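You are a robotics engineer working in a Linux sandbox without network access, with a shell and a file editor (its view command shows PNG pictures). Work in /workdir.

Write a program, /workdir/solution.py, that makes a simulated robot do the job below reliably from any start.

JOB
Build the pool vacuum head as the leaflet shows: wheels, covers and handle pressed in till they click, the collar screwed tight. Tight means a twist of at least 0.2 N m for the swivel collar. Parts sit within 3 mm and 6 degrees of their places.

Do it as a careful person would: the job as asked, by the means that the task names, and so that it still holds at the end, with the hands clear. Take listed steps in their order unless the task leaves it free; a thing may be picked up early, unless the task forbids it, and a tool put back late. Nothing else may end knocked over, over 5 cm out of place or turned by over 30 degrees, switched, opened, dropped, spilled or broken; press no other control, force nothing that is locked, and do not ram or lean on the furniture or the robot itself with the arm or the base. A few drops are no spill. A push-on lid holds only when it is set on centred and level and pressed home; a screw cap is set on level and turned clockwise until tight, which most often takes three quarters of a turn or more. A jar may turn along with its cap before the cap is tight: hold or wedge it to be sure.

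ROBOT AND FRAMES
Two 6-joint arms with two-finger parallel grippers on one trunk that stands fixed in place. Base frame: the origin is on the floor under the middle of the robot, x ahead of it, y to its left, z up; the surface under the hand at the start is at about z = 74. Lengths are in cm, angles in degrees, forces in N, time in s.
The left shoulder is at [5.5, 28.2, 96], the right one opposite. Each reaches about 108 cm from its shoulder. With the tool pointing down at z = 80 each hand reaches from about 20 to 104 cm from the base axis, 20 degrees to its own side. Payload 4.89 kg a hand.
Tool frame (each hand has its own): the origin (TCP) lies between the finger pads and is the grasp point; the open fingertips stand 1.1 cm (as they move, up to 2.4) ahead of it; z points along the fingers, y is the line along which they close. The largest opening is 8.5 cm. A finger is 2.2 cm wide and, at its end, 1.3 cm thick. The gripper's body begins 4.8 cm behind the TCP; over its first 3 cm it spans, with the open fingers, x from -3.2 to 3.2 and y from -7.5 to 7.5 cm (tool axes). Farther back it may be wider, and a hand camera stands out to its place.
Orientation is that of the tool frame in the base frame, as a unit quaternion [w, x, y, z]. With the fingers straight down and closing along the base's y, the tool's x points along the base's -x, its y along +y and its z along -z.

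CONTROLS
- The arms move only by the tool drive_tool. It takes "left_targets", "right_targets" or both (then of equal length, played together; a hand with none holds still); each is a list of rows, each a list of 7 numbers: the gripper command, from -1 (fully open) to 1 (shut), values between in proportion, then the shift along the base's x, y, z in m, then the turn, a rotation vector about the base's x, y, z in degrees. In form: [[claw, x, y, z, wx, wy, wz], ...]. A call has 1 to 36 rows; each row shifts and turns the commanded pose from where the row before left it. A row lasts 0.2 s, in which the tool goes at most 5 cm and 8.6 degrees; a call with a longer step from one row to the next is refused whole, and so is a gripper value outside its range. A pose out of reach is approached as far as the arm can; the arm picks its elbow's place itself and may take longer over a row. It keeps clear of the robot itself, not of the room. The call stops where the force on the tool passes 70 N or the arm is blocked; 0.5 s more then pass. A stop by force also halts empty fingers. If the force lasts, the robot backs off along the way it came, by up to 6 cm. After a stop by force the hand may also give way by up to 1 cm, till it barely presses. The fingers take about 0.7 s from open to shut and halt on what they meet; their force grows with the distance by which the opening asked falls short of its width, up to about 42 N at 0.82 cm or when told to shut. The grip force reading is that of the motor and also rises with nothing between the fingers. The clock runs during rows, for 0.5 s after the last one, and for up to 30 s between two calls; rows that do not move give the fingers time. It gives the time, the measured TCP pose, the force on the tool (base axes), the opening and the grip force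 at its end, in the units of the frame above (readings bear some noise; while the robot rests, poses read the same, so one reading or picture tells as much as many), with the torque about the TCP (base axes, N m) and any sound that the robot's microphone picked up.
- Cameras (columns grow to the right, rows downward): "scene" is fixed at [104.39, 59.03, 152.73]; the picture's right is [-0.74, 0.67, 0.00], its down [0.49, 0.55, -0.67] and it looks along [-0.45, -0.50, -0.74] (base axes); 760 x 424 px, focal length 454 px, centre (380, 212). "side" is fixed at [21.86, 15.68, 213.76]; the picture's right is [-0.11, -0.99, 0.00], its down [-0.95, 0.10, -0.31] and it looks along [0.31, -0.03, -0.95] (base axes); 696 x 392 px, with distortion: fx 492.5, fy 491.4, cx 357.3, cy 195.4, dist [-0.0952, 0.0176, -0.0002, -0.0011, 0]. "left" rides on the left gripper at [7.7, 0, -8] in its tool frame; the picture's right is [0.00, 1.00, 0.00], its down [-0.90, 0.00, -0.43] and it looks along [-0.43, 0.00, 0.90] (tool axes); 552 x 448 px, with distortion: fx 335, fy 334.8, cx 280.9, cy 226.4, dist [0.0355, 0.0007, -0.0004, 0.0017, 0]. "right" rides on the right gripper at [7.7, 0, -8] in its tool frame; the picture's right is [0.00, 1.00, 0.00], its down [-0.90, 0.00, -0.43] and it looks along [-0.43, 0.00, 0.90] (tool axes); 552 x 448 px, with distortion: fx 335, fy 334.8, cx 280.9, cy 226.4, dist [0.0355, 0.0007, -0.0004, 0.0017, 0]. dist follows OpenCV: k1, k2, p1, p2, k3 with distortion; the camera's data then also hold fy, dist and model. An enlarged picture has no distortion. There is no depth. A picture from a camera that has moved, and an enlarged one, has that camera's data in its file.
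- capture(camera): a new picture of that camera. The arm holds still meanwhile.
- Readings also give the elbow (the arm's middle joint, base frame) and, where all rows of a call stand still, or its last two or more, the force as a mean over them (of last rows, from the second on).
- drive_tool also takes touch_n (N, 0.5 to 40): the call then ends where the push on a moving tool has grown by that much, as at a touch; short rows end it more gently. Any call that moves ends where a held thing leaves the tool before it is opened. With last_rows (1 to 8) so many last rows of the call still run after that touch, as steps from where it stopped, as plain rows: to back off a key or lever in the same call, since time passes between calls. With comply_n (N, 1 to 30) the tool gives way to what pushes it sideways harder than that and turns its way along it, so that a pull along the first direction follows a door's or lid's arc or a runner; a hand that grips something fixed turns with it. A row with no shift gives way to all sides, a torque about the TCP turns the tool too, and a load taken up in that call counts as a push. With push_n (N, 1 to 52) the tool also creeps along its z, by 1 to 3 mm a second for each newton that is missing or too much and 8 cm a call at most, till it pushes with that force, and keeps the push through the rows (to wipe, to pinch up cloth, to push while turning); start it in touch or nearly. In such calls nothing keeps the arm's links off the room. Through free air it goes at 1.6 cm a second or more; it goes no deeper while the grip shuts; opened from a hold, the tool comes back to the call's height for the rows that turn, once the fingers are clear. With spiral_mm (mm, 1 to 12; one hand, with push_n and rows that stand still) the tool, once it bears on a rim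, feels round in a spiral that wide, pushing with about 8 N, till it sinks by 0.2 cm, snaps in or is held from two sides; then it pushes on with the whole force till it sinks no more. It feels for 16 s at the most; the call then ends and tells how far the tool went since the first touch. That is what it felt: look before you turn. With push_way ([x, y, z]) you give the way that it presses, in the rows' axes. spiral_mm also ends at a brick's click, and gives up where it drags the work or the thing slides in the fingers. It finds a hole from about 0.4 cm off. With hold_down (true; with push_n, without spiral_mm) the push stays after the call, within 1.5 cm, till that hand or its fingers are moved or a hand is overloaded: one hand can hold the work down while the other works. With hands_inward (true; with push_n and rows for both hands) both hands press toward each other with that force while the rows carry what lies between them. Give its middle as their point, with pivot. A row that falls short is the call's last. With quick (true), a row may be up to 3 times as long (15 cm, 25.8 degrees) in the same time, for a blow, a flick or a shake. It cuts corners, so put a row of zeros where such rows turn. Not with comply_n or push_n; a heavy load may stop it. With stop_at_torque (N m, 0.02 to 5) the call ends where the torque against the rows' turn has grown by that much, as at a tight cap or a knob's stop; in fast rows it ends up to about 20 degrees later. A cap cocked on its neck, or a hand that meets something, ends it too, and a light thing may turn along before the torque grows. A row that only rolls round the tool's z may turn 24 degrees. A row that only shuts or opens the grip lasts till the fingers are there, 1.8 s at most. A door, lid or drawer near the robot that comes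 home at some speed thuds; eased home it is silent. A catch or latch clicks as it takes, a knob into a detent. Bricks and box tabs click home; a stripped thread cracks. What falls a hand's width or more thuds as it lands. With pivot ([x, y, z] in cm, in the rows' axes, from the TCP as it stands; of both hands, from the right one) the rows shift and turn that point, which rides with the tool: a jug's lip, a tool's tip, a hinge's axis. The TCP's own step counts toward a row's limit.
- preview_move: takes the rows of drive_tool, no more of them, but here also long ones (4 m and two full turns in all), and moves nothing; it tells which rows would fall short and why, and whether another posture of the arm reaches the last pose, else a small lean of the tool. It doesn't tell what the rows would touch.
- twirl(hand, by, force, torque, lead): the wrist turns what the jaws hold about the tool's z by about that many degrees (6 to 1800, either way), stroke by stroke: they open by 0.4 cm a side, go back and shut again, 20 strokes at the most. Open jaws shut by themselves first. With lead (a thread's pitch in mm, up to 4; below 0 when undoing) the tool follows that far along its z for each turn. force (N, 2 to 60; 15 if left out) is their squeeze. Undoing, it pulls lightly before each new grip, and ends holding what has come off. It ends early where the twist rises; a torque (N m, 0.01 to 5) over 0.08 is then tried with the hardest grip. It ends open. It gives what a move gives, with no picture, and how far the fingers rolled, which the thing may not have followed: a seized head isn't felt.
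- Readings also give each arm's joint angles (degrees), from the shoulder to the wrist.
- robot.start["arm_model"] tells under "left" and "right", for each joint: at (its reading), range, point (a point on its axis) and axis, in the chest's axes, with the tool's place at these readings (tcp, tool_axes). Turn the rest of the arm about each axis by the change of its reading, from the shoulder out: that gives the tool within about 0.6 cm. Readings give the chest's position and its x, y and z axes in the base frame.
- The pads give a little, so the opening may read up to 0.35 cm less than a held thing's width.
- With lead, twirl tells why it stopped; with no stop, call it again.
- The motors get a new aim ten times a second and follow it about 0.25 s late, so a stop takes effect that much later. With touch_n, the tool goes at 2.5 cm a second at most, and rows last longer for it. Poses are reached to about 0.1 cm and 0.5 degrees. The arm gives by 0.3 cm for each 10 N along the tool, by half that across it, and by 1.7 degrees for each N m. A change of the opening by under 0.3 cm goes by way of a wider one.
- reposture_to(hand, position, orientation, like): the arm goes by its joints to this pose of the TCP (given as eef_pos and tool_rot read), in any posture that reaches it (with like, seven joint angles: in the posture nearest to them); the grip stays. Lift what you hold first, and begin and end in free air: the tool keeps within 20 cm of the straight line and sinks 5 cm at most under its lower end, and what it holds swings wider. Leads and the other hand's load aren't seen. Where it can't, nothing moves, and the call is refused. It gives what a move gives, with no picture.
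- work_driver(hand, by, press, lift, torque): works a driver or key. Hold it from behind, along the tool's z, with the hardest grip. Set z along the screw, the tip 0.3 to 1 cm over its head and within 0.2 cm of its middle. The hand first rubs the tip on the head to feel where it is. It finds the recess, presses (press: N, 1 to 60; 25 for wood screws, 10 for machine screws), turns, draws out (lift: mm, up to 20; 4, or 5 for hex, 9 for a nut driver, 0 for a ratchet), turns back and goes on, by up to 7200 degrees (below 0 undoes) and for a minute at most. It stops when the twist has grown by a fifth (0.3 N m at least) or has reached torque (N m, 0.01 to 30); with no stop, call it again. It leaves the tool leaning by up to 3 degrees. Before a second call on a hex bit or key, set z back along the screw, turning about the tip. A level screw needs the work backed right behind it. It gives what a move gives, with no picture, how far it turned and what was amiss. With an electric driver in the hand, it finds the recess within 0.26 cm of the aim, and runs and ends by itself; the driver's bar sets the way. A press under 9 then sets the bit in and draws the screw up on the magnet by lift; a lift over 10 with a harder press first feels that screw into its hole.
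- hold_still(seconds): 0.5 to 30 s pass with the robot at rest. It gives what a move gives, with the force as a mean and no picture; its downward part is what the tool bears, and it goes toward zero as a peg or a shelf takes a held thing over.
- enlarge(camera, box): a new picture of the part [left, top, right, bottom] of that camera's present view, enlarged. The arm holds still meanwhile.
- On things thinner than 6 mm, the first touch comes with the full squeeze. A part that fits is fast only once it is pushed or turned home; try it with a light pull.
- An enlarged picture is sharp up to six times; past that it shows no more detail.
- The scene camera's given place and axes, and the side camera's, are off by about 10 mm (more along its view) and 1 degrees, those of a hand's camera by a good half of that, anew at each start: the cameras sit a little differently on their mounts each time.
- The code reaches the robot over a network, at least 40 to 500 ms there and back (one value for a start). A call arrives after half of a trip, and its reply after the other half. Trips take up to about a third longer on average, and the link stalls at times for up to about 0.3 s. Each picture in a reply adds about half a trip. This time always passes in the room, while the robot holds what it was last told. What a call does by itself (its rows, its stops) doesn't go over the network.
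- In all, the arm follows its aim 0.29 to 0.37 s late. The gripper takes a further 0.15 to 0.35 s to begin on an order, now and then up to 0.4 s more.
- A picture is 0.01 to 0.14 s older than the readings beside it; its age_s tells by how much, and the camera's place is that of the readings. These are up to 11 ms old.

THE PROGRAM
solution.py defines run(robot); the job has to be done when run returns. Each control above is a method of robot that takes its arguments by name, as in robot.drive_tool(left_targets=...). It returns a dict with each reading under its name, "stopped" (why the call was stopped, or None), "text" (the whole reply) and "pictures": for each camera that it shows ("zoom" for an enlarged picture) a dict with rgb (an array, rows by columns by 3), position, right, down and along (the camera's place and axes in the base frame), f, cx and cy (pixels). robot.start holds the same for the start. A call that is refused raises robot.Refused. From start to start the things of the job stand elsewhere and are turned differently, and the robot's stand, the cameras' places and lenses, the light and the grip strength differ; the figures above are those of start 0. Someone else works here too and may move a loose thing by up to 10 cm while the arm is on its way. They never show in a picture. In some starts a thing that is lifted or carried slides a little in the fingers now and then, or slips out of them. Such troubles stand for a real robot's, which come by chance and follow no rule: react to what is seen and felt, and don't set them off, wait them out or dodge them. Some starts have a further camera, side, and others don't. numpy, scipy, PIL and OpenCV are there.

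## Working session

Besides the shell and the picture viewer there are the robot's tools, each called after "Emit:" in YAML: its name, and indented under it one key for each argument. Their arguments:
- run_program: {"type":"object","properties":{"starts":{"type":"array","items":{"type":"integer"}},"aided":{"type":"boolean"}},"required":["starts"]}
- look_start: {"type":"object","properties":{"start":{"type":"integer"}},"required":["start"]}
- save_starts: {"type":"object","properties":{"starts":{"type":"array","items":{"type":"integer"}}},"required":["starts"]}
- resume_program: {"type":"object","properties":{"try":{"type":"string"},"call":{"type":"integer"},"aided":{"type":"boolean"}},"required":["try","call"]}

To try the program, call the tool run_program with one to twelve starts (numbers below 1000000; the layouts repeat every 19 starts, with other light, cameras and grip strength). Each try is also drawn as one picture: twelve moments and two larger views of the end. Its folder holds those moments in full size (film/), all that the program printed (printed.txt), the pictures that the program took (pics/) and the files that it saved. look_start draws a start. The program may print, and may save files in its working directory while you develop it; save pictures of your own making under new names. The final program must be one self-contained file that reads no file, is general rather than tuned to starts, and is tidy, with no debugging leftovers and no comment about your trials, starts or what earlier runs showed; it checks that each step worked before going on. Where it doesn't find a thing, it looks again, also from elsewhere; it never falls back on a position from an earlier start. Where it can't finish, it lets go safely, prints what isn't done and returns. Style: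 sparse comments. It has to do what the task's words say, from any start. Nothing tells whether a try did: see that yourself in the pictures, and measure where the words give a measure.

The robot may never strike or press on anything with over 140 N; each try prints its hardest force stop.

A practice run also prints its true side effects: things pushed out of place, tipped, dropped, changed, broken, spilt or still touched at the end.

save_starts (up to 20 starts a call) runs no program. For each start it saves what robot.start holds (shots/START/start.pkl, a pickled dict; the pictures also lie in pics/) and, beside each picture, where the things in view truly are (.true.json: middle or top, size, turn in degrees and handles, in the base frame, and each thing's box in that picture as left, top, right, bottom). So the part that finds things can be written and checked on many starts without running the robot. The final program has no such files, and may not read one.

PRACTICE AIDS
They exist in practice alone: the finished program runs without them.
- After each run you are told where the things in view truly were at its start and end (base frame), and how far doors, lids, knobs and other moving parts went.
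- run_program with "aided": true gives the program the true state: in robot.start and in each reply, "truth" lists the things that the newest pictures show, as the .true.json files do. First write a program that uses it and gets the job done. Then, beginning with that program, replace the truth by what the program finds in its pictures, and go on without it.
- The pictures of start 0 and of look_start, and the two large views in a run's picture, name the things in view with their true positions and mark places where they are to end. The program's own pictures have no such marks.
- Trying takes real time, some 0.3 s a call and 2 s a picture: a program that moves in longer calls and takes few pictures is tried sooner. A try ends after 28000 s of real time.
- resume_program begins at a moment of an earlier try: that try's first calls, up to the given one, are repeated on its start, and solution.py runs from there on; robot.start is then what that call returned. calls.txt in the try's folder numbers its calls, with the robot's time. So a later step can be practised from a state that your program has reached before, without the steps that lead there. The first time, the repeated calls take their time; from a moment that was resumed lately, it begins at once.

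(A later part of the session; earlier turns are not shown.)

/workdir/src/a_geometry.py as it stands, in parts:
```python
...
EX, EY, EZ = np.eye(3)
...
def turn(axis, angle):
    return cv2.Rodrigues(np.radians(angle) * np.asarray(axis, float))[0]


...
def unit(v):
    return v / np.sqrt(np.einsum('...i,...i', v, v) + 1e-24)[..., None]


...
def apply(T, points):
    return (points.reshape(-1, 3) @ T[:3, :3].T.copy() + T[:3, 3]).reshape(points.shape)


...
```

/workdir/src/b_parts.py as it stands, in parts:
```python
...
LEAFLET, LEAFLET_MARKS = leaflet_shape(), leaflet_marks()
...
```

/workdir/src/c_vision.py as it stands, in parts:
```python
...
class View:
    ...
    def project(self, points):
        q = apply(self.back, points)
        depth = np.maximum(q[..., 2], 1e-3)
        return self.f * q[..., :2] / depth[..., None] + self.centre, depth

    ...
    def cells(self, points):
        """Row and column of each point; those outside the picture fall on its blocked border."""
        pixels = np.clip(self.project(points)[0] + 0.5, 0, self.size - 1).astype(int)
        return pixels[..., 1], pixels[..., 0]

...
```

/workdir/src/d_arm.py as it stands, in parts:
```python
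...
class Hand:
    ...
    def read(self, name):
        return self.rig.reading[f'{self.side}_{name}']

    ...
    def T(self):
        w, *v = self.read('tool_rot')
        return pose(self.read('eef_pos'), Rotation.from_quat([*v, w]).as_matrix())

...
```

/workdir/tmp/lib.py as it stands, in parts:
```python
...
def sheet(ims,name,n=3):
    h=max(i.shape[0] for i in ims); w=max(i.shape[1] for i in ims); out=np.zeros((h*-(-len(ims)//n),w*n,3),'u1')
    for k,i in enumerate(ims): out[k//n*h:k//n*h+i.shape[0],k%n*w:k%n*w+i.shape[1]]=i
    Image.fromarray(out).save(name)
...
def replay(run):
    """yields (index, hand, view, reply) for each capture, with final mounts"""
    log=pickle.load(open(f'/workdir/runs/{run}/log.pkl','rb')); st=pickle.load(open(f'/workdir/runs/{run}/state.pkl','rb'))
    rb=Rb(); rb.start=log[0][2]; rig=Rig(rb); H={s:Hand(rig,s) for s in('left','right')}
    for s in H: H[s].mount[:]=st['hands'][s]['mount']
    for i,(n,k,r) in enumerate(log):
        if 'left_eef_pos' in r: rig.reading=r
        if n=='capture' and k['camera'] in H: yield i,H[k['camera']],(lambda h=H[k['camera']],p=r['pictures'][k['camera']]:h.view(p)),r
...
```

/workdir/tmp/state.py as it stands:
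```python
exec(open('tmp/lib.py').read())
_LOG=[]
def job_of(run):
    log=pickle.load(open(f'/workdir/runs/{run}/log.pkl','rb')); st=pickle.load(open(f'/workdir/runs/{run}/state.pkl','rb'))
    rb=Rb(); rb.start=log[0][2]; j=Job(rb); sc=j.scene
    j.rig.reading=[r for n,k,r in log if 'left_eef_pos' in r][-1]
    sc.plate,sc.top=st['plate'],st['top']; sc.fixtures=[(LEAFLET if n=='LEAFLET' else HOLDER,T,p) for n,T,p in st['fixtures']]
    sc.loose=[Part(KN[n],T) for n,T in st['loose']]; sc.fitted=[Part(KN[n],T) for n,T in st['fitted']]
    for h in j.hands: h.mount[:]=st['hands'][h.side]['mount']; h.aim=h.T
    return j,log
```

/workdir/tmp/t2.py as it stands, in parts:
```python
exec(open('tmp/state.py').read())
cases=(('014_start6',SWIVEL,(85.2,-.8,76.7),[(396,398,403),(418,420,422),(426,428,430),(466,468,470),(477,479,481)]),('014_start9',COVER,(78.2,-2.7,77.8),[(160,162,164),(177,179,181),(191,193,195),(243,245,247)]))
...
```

Emit:
run_program:
  starts: [19,21,24,28,33,34,35,36,25,20,22,37]
  aided: true

```text
start 19: the program ran to its end; ended at 509 s after 211 calls; force stops 0; side effects: none; picture: runs/016_start19/film.png
truly, at the start (base frame, cm): vacuum plate middle [55.0, 7.2, 75.8], turned -91.0 degrees; steel weight middle [79.5, -6.1, 74.9], turned 128.0 degrees; steel weight middle [71.0, -17.8, 74.9], turned -96.0 degrees; steel weight middle [81.4, -18.5, 74.9], turned 179.0 degrees; steel weight middle [65.9, -15.1, 74.9], turned 20.0 degrees; hose swivel middle [69.8, 22.5, 76.0], turned -139.0 degrees; vacuum wheel middle [77.8, 17.6, 76.0], turned 165.0 degrees; vacuum wheel middle [49.7, 45.7, 76.0], turned 126.0 degrees; vacuum wheel middle [73.0, 2.4, 76.0], turned -178.0 degrees; vacuum wheel middle [86.5,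 15.1, 76.0], turned -36.0 degrees; weight cover middle [61.3, -25.3, 75.1], turned 172.0 degrees; weight cover middle [69.5, -38.5, 75.1], turned -24.0 degrees; swivel collar middle [72.4, 9.8, 74.9], turned -71.0 degrees; pole handle middle [48.9, 29.2, 79.9], turned 121.0 degrees; parts holder middle [63.8, 36.0, 74.6], turned -90.0 degrees
truly, at the end (base frame, cm): vacuum plate middle [55.2, 7.5, 75.8], turned -92.0 degrees; steel weight middle [54.4, 15.8, 76.3], turned 88.0 degrees; steel weight middle [56.6, 15.7, 76.3], turned -92.0 degrees; steel weight middle [56.1, -0.8, 76.3], turned -91.0 degrees; steel weight middle [53.8, -0.7, 76.3], turned 88.0 degrees; hose swivel middle [57.8, 7.4, 78.5], turned -141.0 degrees; vacuum wheel middle [50.8, -6.4, 76.1], turned 88.0 degrees; vacuum wheel middle [58.7, -6.6, 76.1], turned 88.0 degrees; vacuum wheel middle [59.7, 21.3, 76.1], turned -92.0 degrees; vacuum wheel middle [51.7, 21.6, 76.1], turned 88.0 degrees; weight cover middle [54.9, -0.8, 76.6], turned 178.0 degrees; weight cover middle [55.5, 15.8, 76.6], turned -2.0 degrees; swivel collar middle [57.8, 7.4, 76.7], turned 108.0 degrees; pole handle middle [50.0, 7.7, 81.3], turned 88.0 degrees; parts holder middle [63.8, 36.0, 74.6], turned -90.0 degrees
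The vacuum head is built.
calls 212 cpu 46 wall 1148 t 508.5

start 21: the program ran to its end; ended at 498 s after 210 calls; force stops 0; side effects: none; picture: runs/016_start21/film.png
truly, at the start (base frame, cm): vacuum plate middle [73.9, -3.1, 75.8], turned -92.0 degrees; steel weight middle [70.7, -42.5, 74.9], turned 121.0 degrees; steel weight middle [62.3, -25.4, 74.9], turned 28.0 degrees; steel weight middle [87.2, -46.9, 74.9], turned -138.0 degrees; steel weight middle [70.2, -23.5, 74.9], turned -178.0 degrees; hose swivel middle [93.7, 0.4, 76.0], turned 13.0 degrees; vacuum wheel middle [79.9, 37.1, 76.0], turned -107.0 degrees; vacuum wheel middle [60.1, 21.9, 76.0], turned -51.0 degrees; vacuum wheel middle [87.3, -6.5, 76.0], turned 93.0 degrees; vacuum wheel middle [95.5, 12.5, 76.0], turned 16.0 degrees; weight cover middle [80.1, -31.2, 75.1], turned -139.0 degrees; weight cover middle [68.6, -34.9, 75.1], turned 4.0 degrees; swivel collar middle [90.5, -33.7, 74.9], turned 108.0 degrees; pole handle middle [72.2, 32.6, 79.9], turned -124.0 degrees; parts holder middle [78.8, 21.0, 74.6], turned -90.0 degrees
truly, at the end (base frame, cm): vacuum plate middle [73.4, -3.2, 75.8], turned -93.0 degrees; steel weight middle [71.8, -11.5, 76.3], turned 86.0 degrees; steel weight middle [72.8, 5.2, 76.3], turned 86.0 degrees; steel weight middle [75.0, 5.0, 76.3], turned -94.0 degrees; steel weight middle [74.1, -11.6, 76.3], turned -93.0 degrees; hose swivel middle [76.0, -3.4, 78.5], turned 10.0 degrees; vacuum wheel middle [70.3, 11.0, 76.1], turned -93.0 degrees; vacuum wheel middle [68.6, -16.9, 76.1], turned -93.0 degrees; vacuum wheel middle [76.6, -17.4, 76.1], turned 86.0 degrees; vacuum wheel middle [78.3, 10.5, 76.1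], turned 87.0 degrees; weight cover middle [72.9, -11.5, 76.6], turned 176.0 degrees; weight cover middle [73.9, 5.1, 76.6], turned -3.0 degrees; swivel collar middle [76.0, -3.4, 76.7], turned -74.0 degrees; pole handle middle [68.3, -2.9, 81.3], turned -93.0 degrees
The vacuum head is built.
calls 211 cpu 45 wall 1137 t 498.3

start 24: the program ran to its end; ended at 477 s after 209 calls; force stops 0; side effects: none; picture: runs/016_start24/film.png
truly, at the start (base frame, cm): vacuum plate middle [66.3, -21.8, 75.8], turned -90.0 degrees; steel weight middle [60.3, -58.0, 74.9], turned 24.0 degrees; steel weight middle [85.7, -27.1, 74.9], turned -164.0 degrees; steel weight middle [55.7, -24.7, 74.9], turned -110.0 degrees; steel weight middle [61.5, -45.0, 74.9], turned 131.0 degrees; hose swivel middle [97.0, -23.6, 76.0], turned 69.0 degrees; vacuum wheel middle [74.3, 20.9, 76.0], turned 15.0 degrees; vacuum wheel middle [79.0, -3.9, 76.0], turned 12.0 degrees; vacuum wheel middle [58.9, 2.6, 76.0], turned -20.0 degrees; vacuum wheel middle [90.2, -4.6, 76.0], turned -53.0 degrees; weight cover middle [90.7, -36.2, 75.1], turned 170.0 degrees; weight cover middle [83.4, -57.9, 75.1], turned -2.0 degrees; swivel collar middle [82.2, -19.1, 74.9], turned -136.0 degrees; pole handle middle [81.3, -33.5, 79.9], turned -129.0 degrees; parts holder middle [73.8, 6.0, 74.6], turned -90.0 degrees
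truly, at the end (base frame, cm): vacuum plate middle [65.8, -21.5, 75.8], turned -96.0 degrees; steel weight middle [67.7, -13.4, 76.3], turned 84.0 degrees; steel weight middle [65.9, -29.9, 76.3], turned 84.0 degrees; steel weight middle [65.6, -13.2, 76.3], turned -96.0 degrees; hose swivel middle [68.3, -21.8, 78.5], turned 63.0 degrees; vacuum wheel middle [63.3, -7.2, 76.1], turned 84.0 degrees; vacuum wheel middle [60.3, -35.0, 76.1], turned 84.0 degrees; vacuum wheel middle [68.2, -35.9, 76.1], turned -96.0 degrees; vacuum wheel middle [71.2, -8.0, 76.1], turned -96.0 degrees; weight cover middle [64.9, -29.8, 76.6], turned 174.0 degrees; weight cover middle [66.6, -13.3, 76.6], turned -6.0 degrees; swivel collar middle [68.3, -21.8, 76.7], turned 39.0 degrees; pole handle middle [60.6, -21.0, 81.3], turned -95.0 degrees
The vacuum head is built.
calls 210 cpu 42 wall 1088 t 476.8

start 28: the program ran to its end; ended at 512 s after 214 calls; force stops 0; side effects: none; picture: runs/016_start28/film.png
truly, at the start (base frame, cm): vacuum plate middle [75.4, 0.9, 75.8], turned -90.0 degrees; steel weight middle [70.6, -48.3, 74.9], turned -101.0 degrees; steel weight middle [80.8, -42.7, 74.9], turned -37.0 degrees; steel weight middle [63.0, -39.8, 74.9], turned 109.0 degrees; steel weight middle [89.6, -28.6, 74.9], turned -17.0 degrees; hose swivel middle [93.9, 6.7, 76.0], turned 165.0 degrees; vacuum wheel middle [65.5, 38.5, 76.0], turned -96.0 degrees; vacuum wheel middle [89.0, 13.8, 76.0], turned 158.0 degrees; vacuum wheel middle [63.0, 16.7, 76.0], turned 126.0 degrees; vacuum wheel middle [91.8, -7.6, 76.0], turned 83.0 degrees; weight cover middle [79.6, -23.3, 75.1], turned 60.0 degrees; weight cover middle [98.2, -24.2,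 75.1], turned 5.0 degrees; swivel collar middle [69.1, -24.1, 74.9], turned -99.0 degrees; pole handle middle [64.0, 24.1, 79.9], turned -113.0 degrees; parts holder middle [78.8, 26.0, 74.6], turned -90.0 degrees
truly, at the end (base frame, cm): vacuum plate middle [75.0, 0.8, 75.8], turned -93.0 degrees; steel weight middle [76.5, 9.1, 76.3], turned -93.0 degrees; steel weight middle [75.6, -7.5, 76.3], turned -93.0 degrees; steel weight middle [74.3, 9.1, 76.3], turned -93.0 degrees; hose swivel middle [77.6, 0.7, 78.5], turned 162.0 degrees; vacuum wheel middle [79.7, 14.6, 76.1], turned -93.0 degrees; vacuum wheel middle [70.3, -13.0, 76.1], turned 87.0 degrees; vacuum wheel middle [78.3, -13.4, 76.1], turned 87.0 degrees; vacuum wheel middle [71.7, 15.0, 76.1], turned 87.0 degrees; weight cover middle [75.4, 9.1, 76.6], turned 87.0 degrees; weight cover middle [74.6, -7.5, 76.6], turned -3.0 degrees; swivel collar middle [77.6, 0.7, 76.7], turned 78.0 degrees; pole handle middle [69.8, 1.1, 81.3], turned -93.0 degrees
The vacuum head is built.
calls 215 cpu 42 wall 1124 t 512.3

start 33: the program ran to its end; ended at 578 s after 228 calls; force stops 0; side effects: none; picture: runs/016_start33/film.png
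truly, at the start (base frame, cm): vacuum plate middle [72.7, -12.9, 75.8], turned -93.0 degrees; steel weight middle [67.1, -35.4, 74.9], turned 127.0 degrees; steel weight middle [87.5, -49.6, 74.9], turned -109.0 degrees; steel weight middle [85.5, -40.4, 74.9], turned -15.0 degrees; steel weight middle [60.8, -13.7, 74.9], turned -92.0 degrees; hose swivel middle [63.1, 10.1, 76.0], turned -164.0 degrees; vacuum wheel middle [93.1, 16.7, 76.0], turned -159.0 degrees; vacuum wheel middle [85.6, 2.2, 76.0], turned 0.0 degrees; vacuum wheel middle [91.1, -16.4, 76.0], turned 58.0 degrees; vacuum wheel middle [90.9, 27.7, 76.0], turned -109.0 degrees; weight cover middle [79.5, -53.6, 75.1], turned 152.0 degrees; weight cover middle [66.7, -47.3, 75.1], turned 37.0 degrees; swivel collar middle [89.3, -28.7, 74.9], turned 92.0 degrees; pole handle middle [92.0, 5.9, 79.9], turned -13.0 degrees; parts holder middle [78.8, 16.0, 74.6], turned -90.0 degrees
truly, at the end (base frame, cm): vacuum plate middle [72.2, -12.9, 75.8], turned -95.0 degrees; steel weight middle [74.1, -4.7, 76.3], turned 84.0 degrees; steel weight middle [70.4, -21.1, 76.3], turned -95.0 degrees; steel weight middle [72.6, -21.2, 76.3], turned -95.0 degrees; steel weight middle [71.9, -4.5, 76.3], turned -96.0 degrees; hose swivel middle [74.8, -13.1, 78.5], turned -169.0 degrees; vacuum wheel middle [77.6, 0.7, 76.1], turned -95.0 degrees; vacuum wheel middle [74.9, -27.2, 76.1], turned -96.0 degrees; vacuum wheel middle [66.9, -26.4, 76.1], turned 85.0 degrees; vacuum wheel middle [69.6, 1.4, 76.1], turned -95.0 degrees; weight cover middle [71.4, -21.2, 76.6], turned 174.0 degrees; weight cover middle [73.0, -4.6, 76.6], turned -5.0 degrees; swivel collar middle [74.8, -13.1, 76.7], turned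 -93.0 degrees; pole handle middle [67.1, -12.4, 81.3], turned -95.0 degrees
fitting the wheel: the fingers did not close on it
The vacuum head is built.
calls 229 cpu 54 wall 1185 t 577.7

start 34: the program ran to its end; ended at 485 s after 211 calls; force stops 0; side effects: none; picture: runs/016_start34/film.png
truly, at the start (base frame, cm): vacuum plate middle [58.0, -2.0, 75.8], turned -90.0 degrees; steel weight middle [53.0, -33.9, 74.9], turned -157.0 degrees; steel weight middle [52.2, -26.0, 74.9], turned 57.0 degrees; steel weight middle [86.3, -14.1, 74.9], turned 97.0 degrees; steel weight middle [71.0, -10.0, 74.9], turned 132.0 degrees; hose swivel middle [84.5, 23.3, 76.0], turned -170.0 degrees; vacuum wheel middle [82.1, 13.5, 76.0], turned -175.0 degrees; vacuum wheel middle [71.5, 37.4, 76.0], turned 1.0 degrees; vacuum wheel middle [74.0, -2.2, 76.0], turned 136.0 degrees; vacuum wheel middle [46.5, 9.7, 76.0], turned -32.0 degrees; weight cover middle [66.7, -26.5, 75.1], turned -174.0 degrees; weight cover middle [80.4, -23.6, 75.1], turned -42.0 degrees; swivel collar middle [71.8, 14.7, 74.9], turned -32.0 degrees; pole handle middle [51.9, 35.1, 79.9], turned -96.0 degrees; parts holder middle [63.8, 26.0, 74.6], turned -90.0 degrees
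truly, at the end (base frame, cm): vacuum plate middle [58.0, -1.9, 75.8], turned -90.0 degrees; steel weight middle [56.8, -10.2, 76.3], turned -90.0 degrees; steel weight middle [59.2, 6.3, 76.3], turned 90.0 degrees; steel weight middle [59.0, -10.3, 76.3], turned 90.0 degrees; steel weight middle [57.0, 6.3, 76.3], turned 90.0 degrees; hose swivel middle [60.6, -2.0, 78.5], turned -171.0 degrees; vacuum wheel middle [54.1, 12.1, 76.1], turned -90.0 degrees; vacuum wheel middle [62.1, 12.0, 76.1], turned 89.0 degrees; vacuum wheel middle [53.9, -15.9, 76.1], turned 90.0 degrees; vacuum wheel middle [61.9, -16.0, 76.1], turned -90.0 degrees; weight cover middle [57.9, -10.2, 76.6], turned 179.0 degrees; weight cover middle [58.0, 6.4, 76.6], turned 0.0 degrees; swivel collar middle [60.6, -2.0, 76.7], turned 147.0 degrees; pole handle middle [52.8, -1.9, 81.3], turned -89.0 degrees
The vacuum head is built.
calls 212 cpu 40 wall 1081 t 485.0

start 35: the program ran to its end; ended at 714 s after 287 calls; force stops 0; side effects: none; picture: runs/016_start35/film.png
truly, at the start (base frame, cm): vacuum plate middle [74.2, 10.4, 75.8], turned -89.0 degrees; steel weight middle [61.8, 2.6, 74.9], turned -17.0 degrees; steel weight middle [61.7, -3.5, 74.9], turned -136.0 degrees; steel weight middle [64.0, -25.6, 74.9], turned 139.0 degrees; steel weight middle [76.6, -18.7, 74.9], turned -154.0 degrees; hose swivel middle [93.4, 24.6, 76.0], turned -30.0 degrees; vacuum wheel middle [93.9, 34.2, 76.0], turned -85.0 degrees; vacuum wheel middle [94.6, 44.4, 76.0], turned 35.0 degrees; vacuum wheel middle [88.0, 15.0, 76.0], turned 1.0 degrees; vacuum wheel middle [82.4, 49.5, 76.0], turned 104.0 degrees; weight cover middle [79.2, -28.7, 75.1], turned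 138.0 degrees; weight cover middle [84.4, -17.0, 75.1], turned 123.0 degrees; swivel collar middle [91.4, -7.7, 74.9], turned 116.0 degrees; pole handle middle [87.0, 22.0, 79.9], turned -23.0 degrees; parts holder middle [78.8, 36.0, 74.6], turned -90.0 degrees
truly, at the end (base frame, cm): vacuum plate middle [74.7, 10.4, 75.8], turned -91.0 degrees; steel weight middle [73.5, 2.2, 76.3], turned 89.0 degrees; steel weight middle [73.7, 18.8, 76.3], turned 89.0 degrees; steel weight middle [75.9, 18.7, 76.3], turned 89.0 degrees; steel weight middle [75.7, 2.1, 76.3], turned -91.0 degrees; hose swivel middle [77.2, 10.4, 78.5], turned -32.0 degrees; vacuum wheel middle [70.9, 24.4, 76.1], turned -91.0 degrees; vacuum wheel middle [70.5, -3.6, 76.1], turned 89.0 degrees; vacuum wheel middle [78.9, 24.3, 76.1], turned -91.0 degrees; vacuum wheel middle [78.5, -3.7, 76.1], turned 89.0 degrees; weight cover middle [74.8, 18.7, 76.6], turned 89.0 degrees; weight cover middle [74.6, 2.1, 76.6], turned 89.0 degrees; swivel collar middle [77.3, 10.3, 76.7], turned -64.0 degrees; pole handle middle [69.5, 10.5, 81.3], turned -90.0 degrees
fitting the wheel: the left hand did not get through: stopped in row 10 (left hand): the held thing left the tool; the commanded pose is now the measured one
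fitting the wheel: the left hand did not get through: stopped in row 10 (left hand): the held thing left the tool; the commanded pose is now the measured one
fitting the weight: the fingers did not close on it
fitting the weight: the left hand did not get through: stopped in row 11 (left hand): the held thing left the tool; the commanded pose is now the measured one
The vacuum head is built.
calls 288 cpu 89 wall 1350 t 714.0

start 36: the program ran to its end; ended at 529 s after 211 calls; force stops 0; side effects: none; picture: runs/016_start36/film.png
truly, at the start (base frame, cm): vacuum plate middle [50.6, -3.4, 75.8], turned -88.0 degrees; steel weight middle [46.0, -23.1, 74.9], turned -171.0 degrees; steel weight middle [47.9, -43.1, 74.9], turned 42.0 degrees; steel weight middle [73.0, -35.2, 74.9], turned -92.0 degrees; steel weight middle [64.9, -24.8, 74.9], turned 15.0 degrees; hose swivel middle [76.0, -9.1, 76.0], turned 154.0 degrees; vacuum wheel middle [47.1, 30.0, 76.0], turned -103.0 degrees; vacuum wheel middle [78.9, 14.1, 76.0], turned -64.0 degrees; vacuum wheel middle [64.4, -3.1, 76.0], turned -103.0 degrees; vacuum wheel middle [77.8, 8.0, 76.0], turned -174.0 degrees; weight cover middle [45.7, -32.8, 75.1], turned 180.0 degrees; weight cover middle [76.5, -21.7, 75.1], turned -81.0 degrees; swivel collar middle [64.6, -17.2, 74.9], turned 113.0 degrees; pole handle middle [72.8, -0.5, 79.9], turned -58.0 degrees; parts holder middle [58.8, 21.0, 74.6], turned -90.0 degrees
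truly, at the end (base frame, cm): vacuum plate middle [49.8, -3.2, 75.8], turned -94.0 degrees; steel weight middle [50.2, -11.6, 76.3], turned -94.0 degrees; steel weight middle [49.3, 5.2, 76.3], turned 85.0 degrees; steel weight middle [51.5, 4.9, 76.3], turned 85.0 degrees; steel weight middle [48.0, -11.3, 76.3], turned -95.0 degrees; hose swivel middle [52.3, -3.4, 78.5], turned 150.0 degrees; vacuum wheel middle [44.7, -16.9, 76.1], turned -94.0 degrees; vacuum wheel middle [54.9, 10.4, 76.1], turned -94.0 degrees; vacuum wheel middle [52.7, -17.5, 76.1], turned -95.0 degrees; vacuum wheel middle [46.9, 11.1, 76.1], turned -95.0 degrees; weight cover middle [49.2, -11.5, 76.6], turned 175.0 degrees; weight cover middle [50.4, 5.1, 76.6], turned -95.0 degrees; swivel collar middle [52.4, -3.4, 76.7], turned -72.0 degrees; pole handle middle [44.6, -2.8, 81.3], turned -94.0 degrees
The vacuum head is built.
calls 212 cpu 45 wall 1173 t 528.5

start 25: the program ran to its end; ended at 568 s after 212 calls; force stops 0; side effects: none; picture: runs/016_start25/film.png
truly, at the start (base frame, cm): vacuum plate middle [75.7, -6.7, 75.8], turned -91.0 degrees; steel weight middle [69.7, -34.0, 74.9], turned -50.0 degrees; steel weight middle [93.6, -23.5, 74.9], turned 11.0 degrees; steel weight middle [63.5, -41.5, 74.9], turned 41.0 degrees; steel weight middle [100.9, -35.8, 74.9], turned 134.0 degrees; hose swivel middle [91.7, 5.8, 76.0], turned 153.0 degrees; vacuum wheel middle [62.5, 10.7, 76.0], turned 0.0 degrees; vacuum wheel middle [91.5, 30.9, 75.5], turned 91.0 degrees; vacuum wheel middle [71.8, 34.5, 76.0], turned -178.0 degrees; vacuum wheel middle [75.6, 13.5, 76.0], turned -77.0 degrees; weight cover middle [81.0, -32.0, 75.1],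 turned 135.0 degrees; weight cover middle [90.4, -33.0, 75.1], turned -178.0 degrees; swivel collar middle [89.9, -3.0, 74.9], turned -90.0 degrees; pole handle middle [77.4, 33.7, 79.9], turned 65.0 degrees; parts holder middle [78.8, 21.0, 74.6], turned -90.0 degrees
truly, at the end (base frame, cm): vacuum plate middle [75.3, -6.4, 75.8], turned -96.0 degrees; steel weight middle [75.0, 2.0, 76.3], turned -96.0 degrees; steel weight middle [73.2, -14.6, 76.3], turned 84.0 degrees; steel weight middle [77.3, 1.8, 76.3], turned 83.0 degrees; steel weight middle [75.5, -14.8, 76.3], turned -96.0 degrees; hose swivel middle [77.8, -6.7, 78.5], turned 147.0 degrees; vacuum wheel middle [77.7, -20.7, 76.1], turned 84.0 degrees; vacuum wheel middle [80.7, 7.1, 76.1], turned 84.0 degrees; vacuum wheel middle [72.8, 8.0, 76.1], turned -96.0 degrees; vacuum wheel middle [69.8, -19.9, 76.1], turned -96.0 degrees; weight cover middle [74.4, -14.6, 76.6], turned 173.0 degrees; weight cover middle [76.1, 1.9, 76.6], turned 174.0 degrees; swivel collar middle [77.8, -6.6, 76.7], turned 84.0 degrees; pole handle middle [70.1, -5.8, 81.3], turned 84.0 degrees
The vacuum head is built.
calls 213 cpu 54 wall 1161 t 567.9

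start 20: the program ran to its end; ended at 583 s after 263 calls; force stops 0; side effects: none; picture: runs/016_start20/film.png
truly, at the start (base frame, cm): vacuum plate middle [59.7, 7.8, 75.8], turned -90.0 degrees; steel weight middle [76.6, 0.4, 74.9], turned -7.0 degrees; steel weight middle [77.7, -14.1, 74.9], turned -174.0 degrees; steel weight middle [53.7, -13.5, 74.9], turned 39.0 degrees; steel weight middle [70.7, -13.7, 74.9], turned -101.0 degrees; hose swivel middle [73.7, 13.1, 76.0], turned 176.0 degrees; vacuum wheel middle [81.2, 16.1, 76.0], turned 158.0 degrees; vacuum wheel middle [48.7, 39.8, 76.0], turned 53.0 degrees; vacuum wheel middle [61.9, 52.5, 76.0], turned -171.0 degrees; vacuum wheel middle [85.0, 25.1, 76.0], turned -40.0 degrees; weight cover middle [83.2, 7.4, 75.1], turned 81.0 degrees; weight cover middle [72.8, -6.3, 75.1], turned 18.0 degrees; swivel collar middle [69.5, -27.0, 74.9], turned -170.0 degrees; pole handle middle [74.4, 22.1, 79.9], turned 109.0 degrees; parts holder middle [63.8, 36.0, 74.6], turned -90.0 degrees; leaflet middle [99.9, 8.7, 87.3], turned -93.0 degrees
truly, at the end (base frame, cm): vacuum plate middle [60.1, 7.9, 75.8], turned -93.0 degrees; steel weight middle [61.5, 16.1, 76.3], turned -93.0 degrees; steel weight middle [58.6, -0.3, 76.3], turned -93.0 degrees; steel weight middle [59.3, 16.3, 76.3], turned 88.0 degrees; steel weight middle [60.8, -0.5, 76.3], turned -93.0 degrees; hose swivel middle [62.7, 7.8, 78.5], turned 173.0 degrees; vacuum wheel middle [64.7, 21.7, 76.1], turned 88.0 degrees; vacuum wheel middle [55.4, -5.9, 76.1], turned 87.0 degrees; vacuum wheel middle [63.4, -6.3, 76.1], turned 87.0 degrees; vacuum wheel middle [56.7, 22.1, 76.1], turned -93.0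 degrees; weight cover middle [59.7, -0.4, 76.6], turned 88.0 degrees; weight cover middle [60.4, 16.2, 76.6], turned -3.0 degrees; swivel collar middle [62.7, 7.8, 76.7], turned 7.0 degrees; pole handle middle [54.9, 8.2, 81.3], turned 88.0 degrees; parts holder middle [63.8, 36.0, 74.6], turned -90.0 degrees
fitting the wheel: the fingers did not close on it
fitting the wheel: the left hand did not get through: stopped in row 8 (left hand): the held thing left the tool; the commanded pose is now the measured one
fitting the weight: the right hand did not get through: stopped in row 10 (right hand): the held thing left the tool; the commanded pose is now the measured one
The vacuum head is built.
calls 264 cpu 58 wall 1214 t 583.4

start 22: the program ran to its end; ended at 550 s after 223 calls; force stops 0; side effects: none; picture: runs/016_start22/film.png
truly, at the start (base frame, cm): vacuum plate middle [73.7, -2.8, 75.8], turned -88.0 degrees; steel weight middle [76.8, -29.6, 74.9], turned 0.0 degrees; steel weight middle [95.0, -39.9, 74.9], turned -144.0 degrees; steel weight middle [73.5, -22.6, 74.9], turned 166.0 degrees; steel weight middle [72.1, -34.5, 74.9], turned -121.0 degrees; hose swivel middle [98.5, 6.3, 76.0], turned -98.0 degrees; vacuum wheel middle [67.0, 18.3, 76.0], turned 128.0 degrees; vacuum wheel middle [61.6, 26.1, 76.0], turned 15.0 degrees; vacuum wheel middle [94.9, 21.1, 76.0], turned 42.0 degrees; vacuum wheel middle [93.4, 13.0, 76.0], turned -153.0 degrees; weight cover middle [93.2, -1.2, 75.1], turned 86.0 degrees; weight cover middle [89.8, -31.1, 75.1], turned -100.0 degrees; swivel collar middle [80.8, -40.3, 74.9], turned 51.0 degrees; pole handle middle [85.6, 12.4, 79.9], turned -55.0 degrees; parts holder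 middle [78.8, 26.0, 74.6], turned -90.0 degrees
truly, at the end (base frame, cm): vacuum plate middle [73.3, -2.4, 75.8], turned -90.0 degrees; steel weight middle [74.4, 5.9, 76.3], turned -89.0 degrees; steel weight middle [74.5, -10.7, 76.3], turned -90.0 degrees; steel weight middle [72.2, 5.9, 76.3], turned 91.0 degrees; steel weight middle [72.3, -10.7, 76.3], turned -90.0 degrees; hose swivel middle [75.9, -2.4, 78.5], turned -98.0 degrees; vacuum wheel middle [69.4, -16.4, 76.1], turned 90.0 degrees; vacuum wheel middle [77.4, -16.4, 76.1], turned 90.0 degrees; vacuum wheel middle [69.3, 11.6, 76.1], turned 90.0 degrees; vacuum wheel middle [77.3, 11.6, 76.1], turned -89.0 degrees; weight cover middle [73.4, -10.7, 76.6], turned 90.0 degrees; weight cover middle [73.3, 5.9, 76.6], turned -90.0 degrees; swivel collar middle [75.9, -2.4, 76.7], turned -129.0 degrees; pole handle middle [68.1, -2.4, 81.3], turned -88.0 degrees
The vacuum head is built.
calls 224 cpu 61 wall 1171 t 550.4

start 37: the program ran to its end; ended at 675 s after 245 calls; force stops 0; side effects: none; picture: runs/016_start37/film.png
truly, at the start (base frame, cm): vacuum plate middle [76.3, -4.3, 75.8], turned 93.0 degrees; steel weight middle [70.4, -27.6, 74.9], turned 14.0 degrees; steel weight middle [84.4, -26.2, 74.9], turned 38.0 degrees; steel weight middle [76.9, -30.0, 74.9], turned 160.0 degrees; steel weight middle [72.8, -37.1, 74.9], turned 87.0 degrees; hose swivel middle [98.9, 14.9, 76.0], turned 45.0 degrees; vacuum wheel middle [72.9, 14.3, 76.0], turned 168.0 degrees; vacuum wheel middle [106.7, 28.3, 76.0], turned -177.0 degrees; vacuum wheel middle [85.9, 40.6, 76.0], turned -23.0 degrees; vacuum wheel middle [75.5, 34.8, 76.0], turned 109.0 degrees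; weight cover middle [91.5, -9.9, 75.1], turned -116.0 degrees; weight cover middle [92.8, -26.3, 75.1], turned 131.0 degrees; swivel collar middle [95.3, -0.4, 74.9], turned -3.0 degrees; pole handle middle [90.3, 16.5, 79.9], turned -18.0 degrees; parts holder middle [83.8, 26.0, 74.6], turned -90.0 degrees
truly, at the end (base frame, cm): vacuum plate middle [76.9, -4.4, 75.8], turned 90.0 degrees; steel weight middle [77.9, -12.7, 76.3], turned 90.0 degrees; steel weight middle [75.8, 3.9, 76.3], turned 90.0 degrees; steel weight middle [75.8, -12.7, 76.3], turned 90.0 degrees; steel weight middle [78.0, 3.9, 76.3], turned 90.0 degrees; hose swivel middle [74.3, -4.4, 78.5], turned 46.0 degrees; vacuum wheel middle [80.9, -18.4, 76.1], turned 90.0 degrees; vacuum wheel middle [80.9, 9.6, 76.1], turned 90.0 degrees; vacuum wheel middle [72.9, -18.4, 76.1], turned -90.0 degrees; vacuum wheel middle [72.9, 9.6, 76.1], turned 90.0 degrees; weight cover middle [76.9, -12.7, 76.6], turned -89.0 degrees; weight cover middle [76.9, 3.9, 76.6], turned 90.0 degrees; swivel collar middle [74.3, -4.4, 76.7], turned 178.0 degrees; pole handle middle [82.1, -4.4, 81.3], turned -90.0 degrees
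The vacuum head is built.
calls 246 cpu 87 wall 1288 t 675.0
```

```bash
cd /workdir; grep -h twirl runs/016_*/debug.txt | cut -c1-140; grep -h "  collar" runs/016_*/debug.txt | awk '{print $NF}' | tr '\n' ' '; echo; for s in 35 20; do grep -v '^  \|^calib\|^fixture' runs/016_start$s/debug.txt | cut -c1-150 | awk '/^wheel|^relay/{f=1} f' | head -34; done; python3 tmp/stats.py 016
```

```text
  twirl the twist at the wrist rose to the torque asked for 904.0  [57.79  7.57 78.55] 7.39
  twirl the twist at the wrist rose to the torque asked for 914.0  [62.28  8.1  78.45] 7.28
  twirl the twist at the wrist rose to the torque asked for 905.0  [76.32 -3.39 78.58] 7.27
  twirl the twist at the wrist rose to the torque asked for 903.0  [76.16 -2.41 78.45] 7.3
  twirl the twist at the wrist rose to the torque asked for 901.0  [ 68.87 -21.99  78.37] 7.27
  twirl the twist at the wrist rose to the torque asked for 903.0  [78.27 -6.69 78.38] 7.31
  twirl the twist at the wrist rose to the torque asked for 893.0  [77.9   0.68 78.55] 7.27
  twirl the twist at the wrist rose to the torque asked for 892.0  [ 75.17 -13.23  78.35] 7.28
  twirl the twist at the wrist rose to the torque asked for 904.0  [60.5  -1.88 78.38] 7.32
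  twirl the twist at the wrist rose to the torque asked for 902.0  [76.82 10.62 78.5 ] 7.28
  twirl the twist at the wrist rose to the torque asked for 890.0  [53.05 -3.5  78.41] 7.26
  twirl the twist at the wrist rose to the torque asked for 898.0  [73.94 -4.18 78.42] 7.3
1.25 1.25 1.2 1.2 1.25 1.3 1.15 1.2 1.25 1.25 1.15 1.25 
wheel left [94.52 44.44 76.03] cost 8.95 lean 0.0 0.07 t 62.2 call 37
wheel left [93.88 34.18 76.03] cost 4.06 lean 0.0 0.0 t 104.9 call 50
!! fitting the wheel: the left hand did not get through: stopped in row 10 (left hand): the held thing left the tool; the commanded pose is now the me
seed [93.79 34.27] 3 [(0.52, 'wheel'), (0.52, 'wheel'), (0.27, 'wheel'), (0.25, 'wheel')]
wheel left [82.45 49.52 76.03] cost 4.82 lean 0.0 0.0 t 140.9 call 63
wheel left [93.81 34.28 76.03] cost 4.02 lean 0.0 0.0 t 176.4 call 75
relay handle left [86.95 22.04 79.93] [86.11 55.35 79.93] 0.24 call 87
!! fitting the wheel: the left hand did not get through: stopped in row 10 (left hand): the held thing left the tool; the commanded pose is now the me
seed [93.39 35.98] 2 [(0.66, 'handle'), (0.49, 'handle'), (0.47, 'handle'), (0.44, 'handle')]
wheel left [88.01 14.9  76.03] cost 5.35 lean 0.0 0.0 t 240.5 call 100
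weight left [61.76  2.62 74.93] cost 5.63 lean 0.0 0.0 t 267.9 call 112
!! fitting the weight: the fingers did not close on it call 117
seed [63.13  5.26] 3 [(0.71, 'weight'), (0.71, 'weight'), (0.21, 'weight'), (0.2, 'weight')]
weight left [61.67 -3.43 74.93] cost 5.84 lean 0.0 0.0 t 292.5 call 125
!! fitting the weight: the left hand did not get through: stopped in row 11 (left hand): the held thing left the tool; the commanded pose is now the m
seed [72.   10.96] 3 [(0.73, 'weight'), (0.72, 'weight'), (0.3, 'weight'), (0.3, 'weight')]
weight left [71.78 11.12 76.33] cost 9.55 lean 0.0 0.0 t 320.6 call 139
weight left [ 64.   -25.53  74.93] cost 9.24 lean 0.0 0.0 t 342.2 call 151
weight right [ 76.59 -18.6   74.93] cost 14.85 lean 0.0 0.0 t 368.7 call 163
relay weight right [63.18  5.25 74.93] [ 68.2  -13.62  74.93] 0.24 call 176
weight right [ 68.2  -13.62  74.93] cost 9.83 lean 0.0 0.0 t 418.2 call 187
cover right [ 79.19 -28.62  75.18] cost 18.0 lean 10.0 10.0 t 442.1 call 199
cover right [ 84.39 -16.98  75.18] cost 2.48 lean 0.0 0.0 t 466.4 call 211
swivel left [93.41 24.57 76.03] cost 4.86 lean 0.0 0.0 t 489.1 call 223
collar right [91.33 -7.63 74.94] cost 21.03 lean 10.0 10.0 t 516.0 call 236
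tighten left t 547.0 call 249
relay handle left [93.6  35.62 75.55] [86.69 55.43 79.93] 0.24 call 264
handle left [86.69 55.43 79.93] cost 1.45 lean 0.0 0.0 t 685.4 call 275
!! The vacuum head is built. call 288
wheel left [61.96 52.46 76.05] cost 8.55 lean 0.0 0.05 t 57.4 call 37
!! fitting the wheel: the fingers did not close on it call 43
seed [59.2  57.82] 3 [(0.53, 'wheel'), (0.53, 'wheel'), (0.22, 'wheel'), (0.22, 'wheel')]
wheel left [48.73 39.77 76.05] cost 4.62 lean 0.0 0.05 t 91.9 call 51
wheel left [59.25 57.91 76.05] cost 7.18 lean 0.0 0.0 t 116.5 call 63
wheel left [84.97 25.1  76.05] cost 7.74 lean 0.0 0.0 t 142.7 call 75
!! fitting the wheel: the left hand did not get through: stopped in row 8 (left hand): the held thing left the tool; the commanded pose is now the mea
seed [85.   25.17] 3 [(0.54, 'wheel'), (0.54, 'wheel'), (0.24, 'wheel'), (0.23, 'wheel')]
wheel left [84.97 25.18 76.05] cost 7.9 lean 0.0 0.0 t 166.4 call 88
wheel left [81.22 16.02 76.05] cost 15.51 lean 12.0 0.0 t 191.9 call 100
weight left [ 53.7  -13.43  74.95] cost 5.93 lean 0.0 0.0 t 216.1 call 112
weight left [76.55  0.32 74.95] cost 9.24 lean 0.0 0.0 t 236.3 call 124
weight right [ 77.66 -14.17  74.95] cost 9.03 lean 0.0 0.0 t 260.7 call 136
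!! fitting the weight: the right hand did not get through: stopped in row 10 (right hand): the held thing left the tool; the commanded pose is now the
seed [ 75.45 -12.69] 3 [(0.68, 'weight'), (0.67, 'weight'), (0.21, 'weight'), (0.2, 'weight')]
weight right [ 75.5  -12.69  74.95] cost 33.54 lean 0.0 0.0 t 289.0 call 151
relay cover right [72.72 -6.35 75.2 ] [ 86.73 -22.12  75.2 ] 0.24 call 163
weight right [ 70.72 -13.75  74.95] cost 9.63 lean 0.0 0.0 t 335.2 call 174
cover right [ 86.73 -22.12  75.2 ] cost 2.91 lean 0.0 0.0 t 354.3 call 186
cover left [83.21  7.26 75.2 ] cost 5.14 lean 0.0 0.0 t 376.9 call 198
swivel left [73.71 13.04 76.05] cost 0.67 lean 0.0 0.0 t 404.5 call 211
collar right [ 69.42 -27.01  74.96] cost 7.01 lean 0.0 0.0 t 422.4 call 223
tighten left t 450.6 call 236
handle left [74.49 21.99 79.95] cost 4.1 lean 0.0 0.0 t 557.6 call 251
!! The vacuum head is built. call 264
collar z  12 min 1.15 (016_start28) p10 1.15 med 1.25 p90 1.25 max 1.30 (016_start25)
held collar 12 min 0.62 (016_start22) p10 0.62 med 0.65 p90 0.67 max 0.73 (016_start37)
held cover 24 min 0.76 (016_start25) p10 0.80 med 0.84 p90 0.88 max 0.93 (016_start24)
held handle 13 min 0.56 (016_start33) p10 0.57 med 0.73 p90 0.77 max 0.78 (016_start21)
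held relay 7 min 0.61 (016_start35) p10 0.61 med 0.69 p90 0.90 max 0.90 (016_start20)
held swivel 12 min 0.82 (016_start22) p10 0.82 med 0.86 p90 0.89 max 0.89 (016_start35)
held weight 48 min 0.60 (016_start20) p10 0.70 med 0.74 p90 0.78 max 0.80 (016_start34)
held wheel 48 min 0.66 (016_start33) p10 0.73 med 0.78 p90 0.81 max 0.82 (016_start24)
lowered collar 12 min -0.04 (016_start19) p10 -0.04 med -0.02 p90 -0.00 max 0.01 (016_start28)
lowered cover 24 min -0.04 (016_start21) p10 -0.00 med 0.01 p90 0.04 max 0.09 (016_start24)
lowered handle 13 min -0.02 (016_start36) p10 -0.01 med 0.01 p90 0.09 max 2.20 (016_start33)
lowered swivel 12 min -0.06 (016_start19) p10 -0.06 med -0.04 p90 -0.03 max -0.03 (016_start36)
lowered weight 48 min -0.07 (016_start22) p10 -0.02 med 0.01 p90 0.03 max 0.06 (016_start35)
lowered wheel 48 min -0.06 (016_start22) p10 -0.03 med 0.00 p90 0.02 max 0.04 (016_start28)
plate collar 24 min 0.65 (016_start25) p10 0.66 med 0.71 p90 0.76 max 0.78 (016_start35)
plate cover 48 min 0.62 (016_start22) p10 0.67 med 0.73 p90 0.81 max 0.89 (016_start35)
plate handle 25 min 0.58 (016_start24) p10 0.61 med 0.66 p90 0.69 max 0.75 (016_start37)
plate swivel 24 min 0.60 (016_start25) p10 0.64 med 0.71 p90 0.75 max 0.77 (016_start24)
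plate tighten 37 min 0.23 (016_start36) p10 0.68 med 0.72 p90 0.77 max 0.80 (016_start37)
plate weight 96 min 0.62 (016_start24) p10 0.68 med 0.75 p90 0.81 max 0.85 (016_start20)
plate wheel 96 min 0.53 (016_start22) p10 0.57 med 0.67 p90 0.72 max 0.77 (016_start37)
press handle 1 min 10.00 (016_start34) p10 10.00 med 10.00 p90 10.00 max 10.00 (016_start34)
refine collar 12 min 0.55 (016_start22) p10 0.56 med 0.59 p90 0.64 max 0.69 (016_start35)
refine cover 24 min 0.68 (016_start19) p10 0.71 med 0.82 p90 0.86 max 0.87 (016_start25)
refine handle 12 min 0.57 (016_start33) p10 0.66 med 0.71 p90 0.74 max 0.78 (016_start28)
refine relay 8 min 0.41 (016_start37) p10 0.41 med 0.69 p90 0.84 max 0.84 (016_start20)
refine swivel 12 min 0.61 (016_start35) p10 0.63 med 0.71 p90 0.76 max 0.77 (016_start34)
refine weight 51 min 0.48 (016_start34) p10 0.52 med 0.62 p90 0.69 max 0.72 (016_start22)
refine wheel 52 min 0.50 (016_start19) p10 0.54 med 0.58 p90 0.62 max 0.71 (016_start25)
refine shift collar 12 min 0.03 (016_start19) p10 0.04 med 0.08 p90 0.11 max 0.13 (016_start25)
refine shift cover 24 min 0.01 (016_start33) p10 0.04 med 0.08 p90 0.13 max 0.29 (016_start19)
refine shift handle 12 min 0.04 (016_start28) p10 0.05 med 0.13 p90 0.18 max 0.39 (016_start22)
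refine shift relay 8 min 0.01 (016_start35) p10 0.01 med 0.04 p90 0.19 max 0.19 (016_start35)
refine shift swivel 12 min 0.04 (016_start35) p10 0.05 med 0.13 p90 0.24 max 0.32 (016_start36)
refine shift weight 51 min 0.01 (016_start19) p10 0.03 med 0.08 p90 0.13 max 0.19 (016_start19)
refine shift wheel 52 min 0.01 (016_start19) p10 0.03 med 0.07 p90 0.14 max 0.20 (016_start25)
seated collar 24 min 0.49 (016_start25) p10 0.54 med 0.57 p90 0.61 max 0.66 (016_start36)
seated swivel 12 min 0.65 (016_start35) p10 0.70 med 0.74 p90 0.81 max 0.82 (016_start22)
seated weight 72 min 0.51 (016_start36) p10 0.57 med 0.65 p90 0.70 max 0.72 (016_start36)
seated gain collar 24 min -0.01 (016_start21) p10 0.00 med 0.01 p90 0.02 max 0.02 (016_start37)
seated gain swivel 12 min 0.00 (016_start19) p10 0.00 med 0.01 p90 0.02 max 0.03 (016_start25)
seated gain weight 72 min -0.06 (016_start19) p10 -0.02 med 0.01 p90 0.09 max 0.13 (016_start36)
seated off collar 24 min 0.04 (016_start25) p10 0.05 med 0.07 p90 0.08 max 0.09 (016_start37)
seated off swivel 12 min 0.01 (016_start19) p10 0.01 med 0.04 p90 0.08 max 0.08 (016_start28)
seated off weight 72 min 0.00 (016_start35) p10 0.02 med 0.05 p90 0.08 max 0.12 (016_start28)
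twirl  12 min 890.00 (016_start36) p10 892.00 med 902.50 p90 905.00 max 914.00 (016_start20)
```

View /workdir/runs/016_start28/film.png

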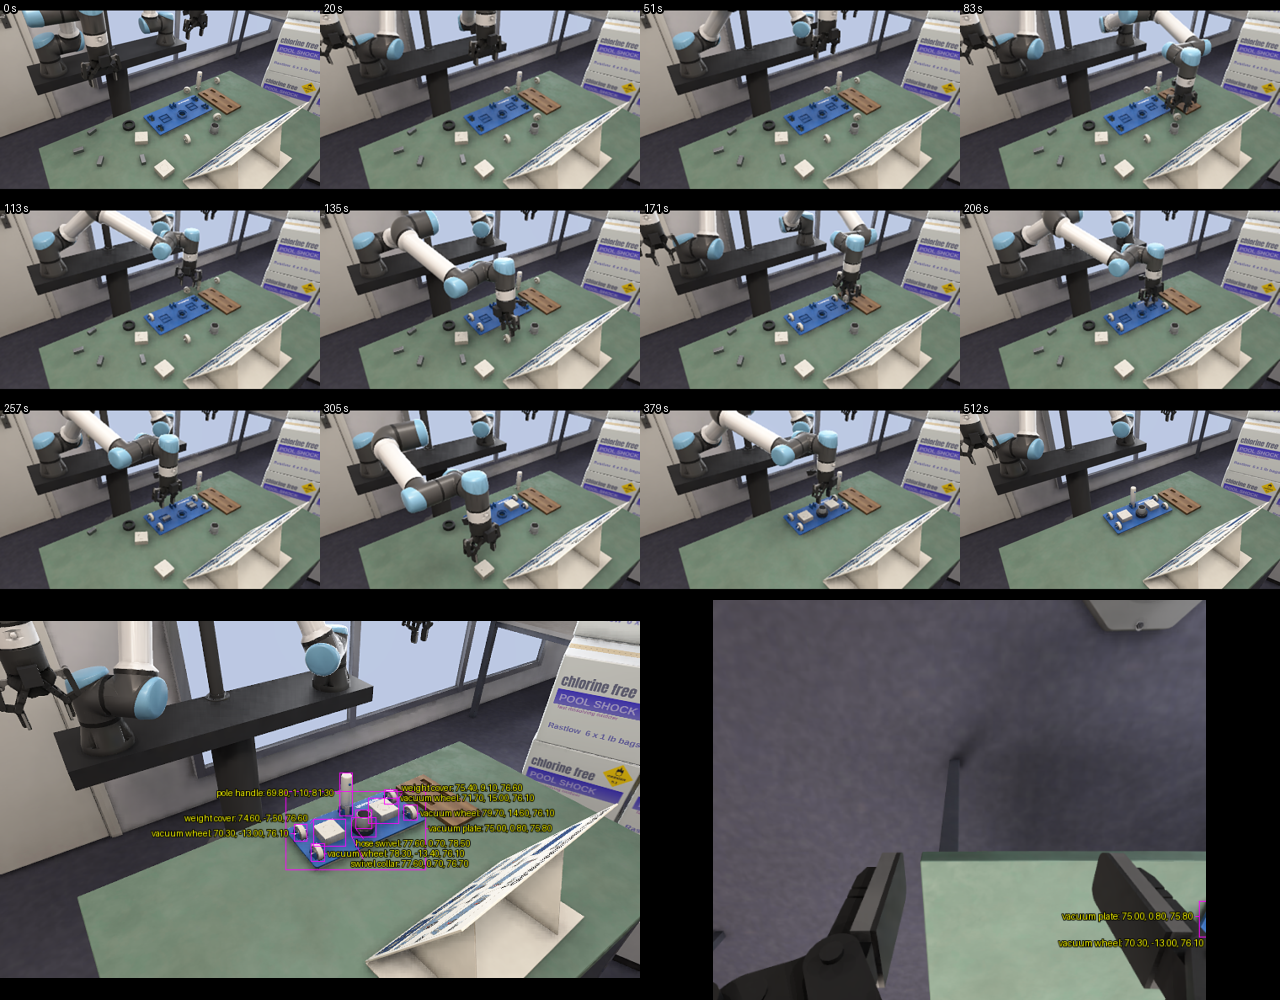

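```bash
cd /workdir; cat > tmp/t3.py <<'E'
exec(open('tmp/state.py').read())
ims=[]
for run in ('016_start28','016_start37','016_start20','016_start24'):
    j,log=job_of(run); T=[T for s,T,p in j.scene.fixtures if s is LEAFLET][0]; R=turn(EY,30)
    u,w=np.meshgrid(np.linspace(21,-21,700),np.linspace(34.6,0,570)); P=apply(T,u[...,None]*EY+w[...,None]*R[:,2])
    out=np.zeros((570,700,3),'u1'); best=np.full((570,700),1e9)
    for i,h,v,r in replay(run):
        v=v(); px,d=v.project(P); ok=v.blocked[v.cells(P)]==0
        n=T[:3,:3]@R[:,0]; s=unit(P-v.eye); q=d/np.maximum(s@n,1e-3); m=ok&(q<best)
        im=cv2.remap(v.smooth,px[...,0].astype('f4'),px[...,1].astype('f4'),cv2.INTER_CUBIC); out[m]=im[m].clip(0,255); best[m]=q[m]
        if i>60: break
    ims.append(out)
sheet(ims,'tmp/v.png',2)
E
python3 tmp/t3.py; ls runs/00[1-3]*/pics | grep -i zoom | head; ls tmp/*.png | head -30
```

```text
001_zoom.json
001_zoom.png
002_zoom.json
002_zoom.png
003_zoom.json
003_zoom.png
004_zoom.json
004_zoom.png
005_zoom.json
005_zoom.png
tmp/1.png
tmp/2.png
tmp/3.png
tmp/4.png
tmp/5.png
tmp/a.png
tmp/b.png
tmp/c.png
tmp/m_scene_0.png
tmp/m_scene_18.png
tmp/m_scene_9.png
tmp/v.png
```

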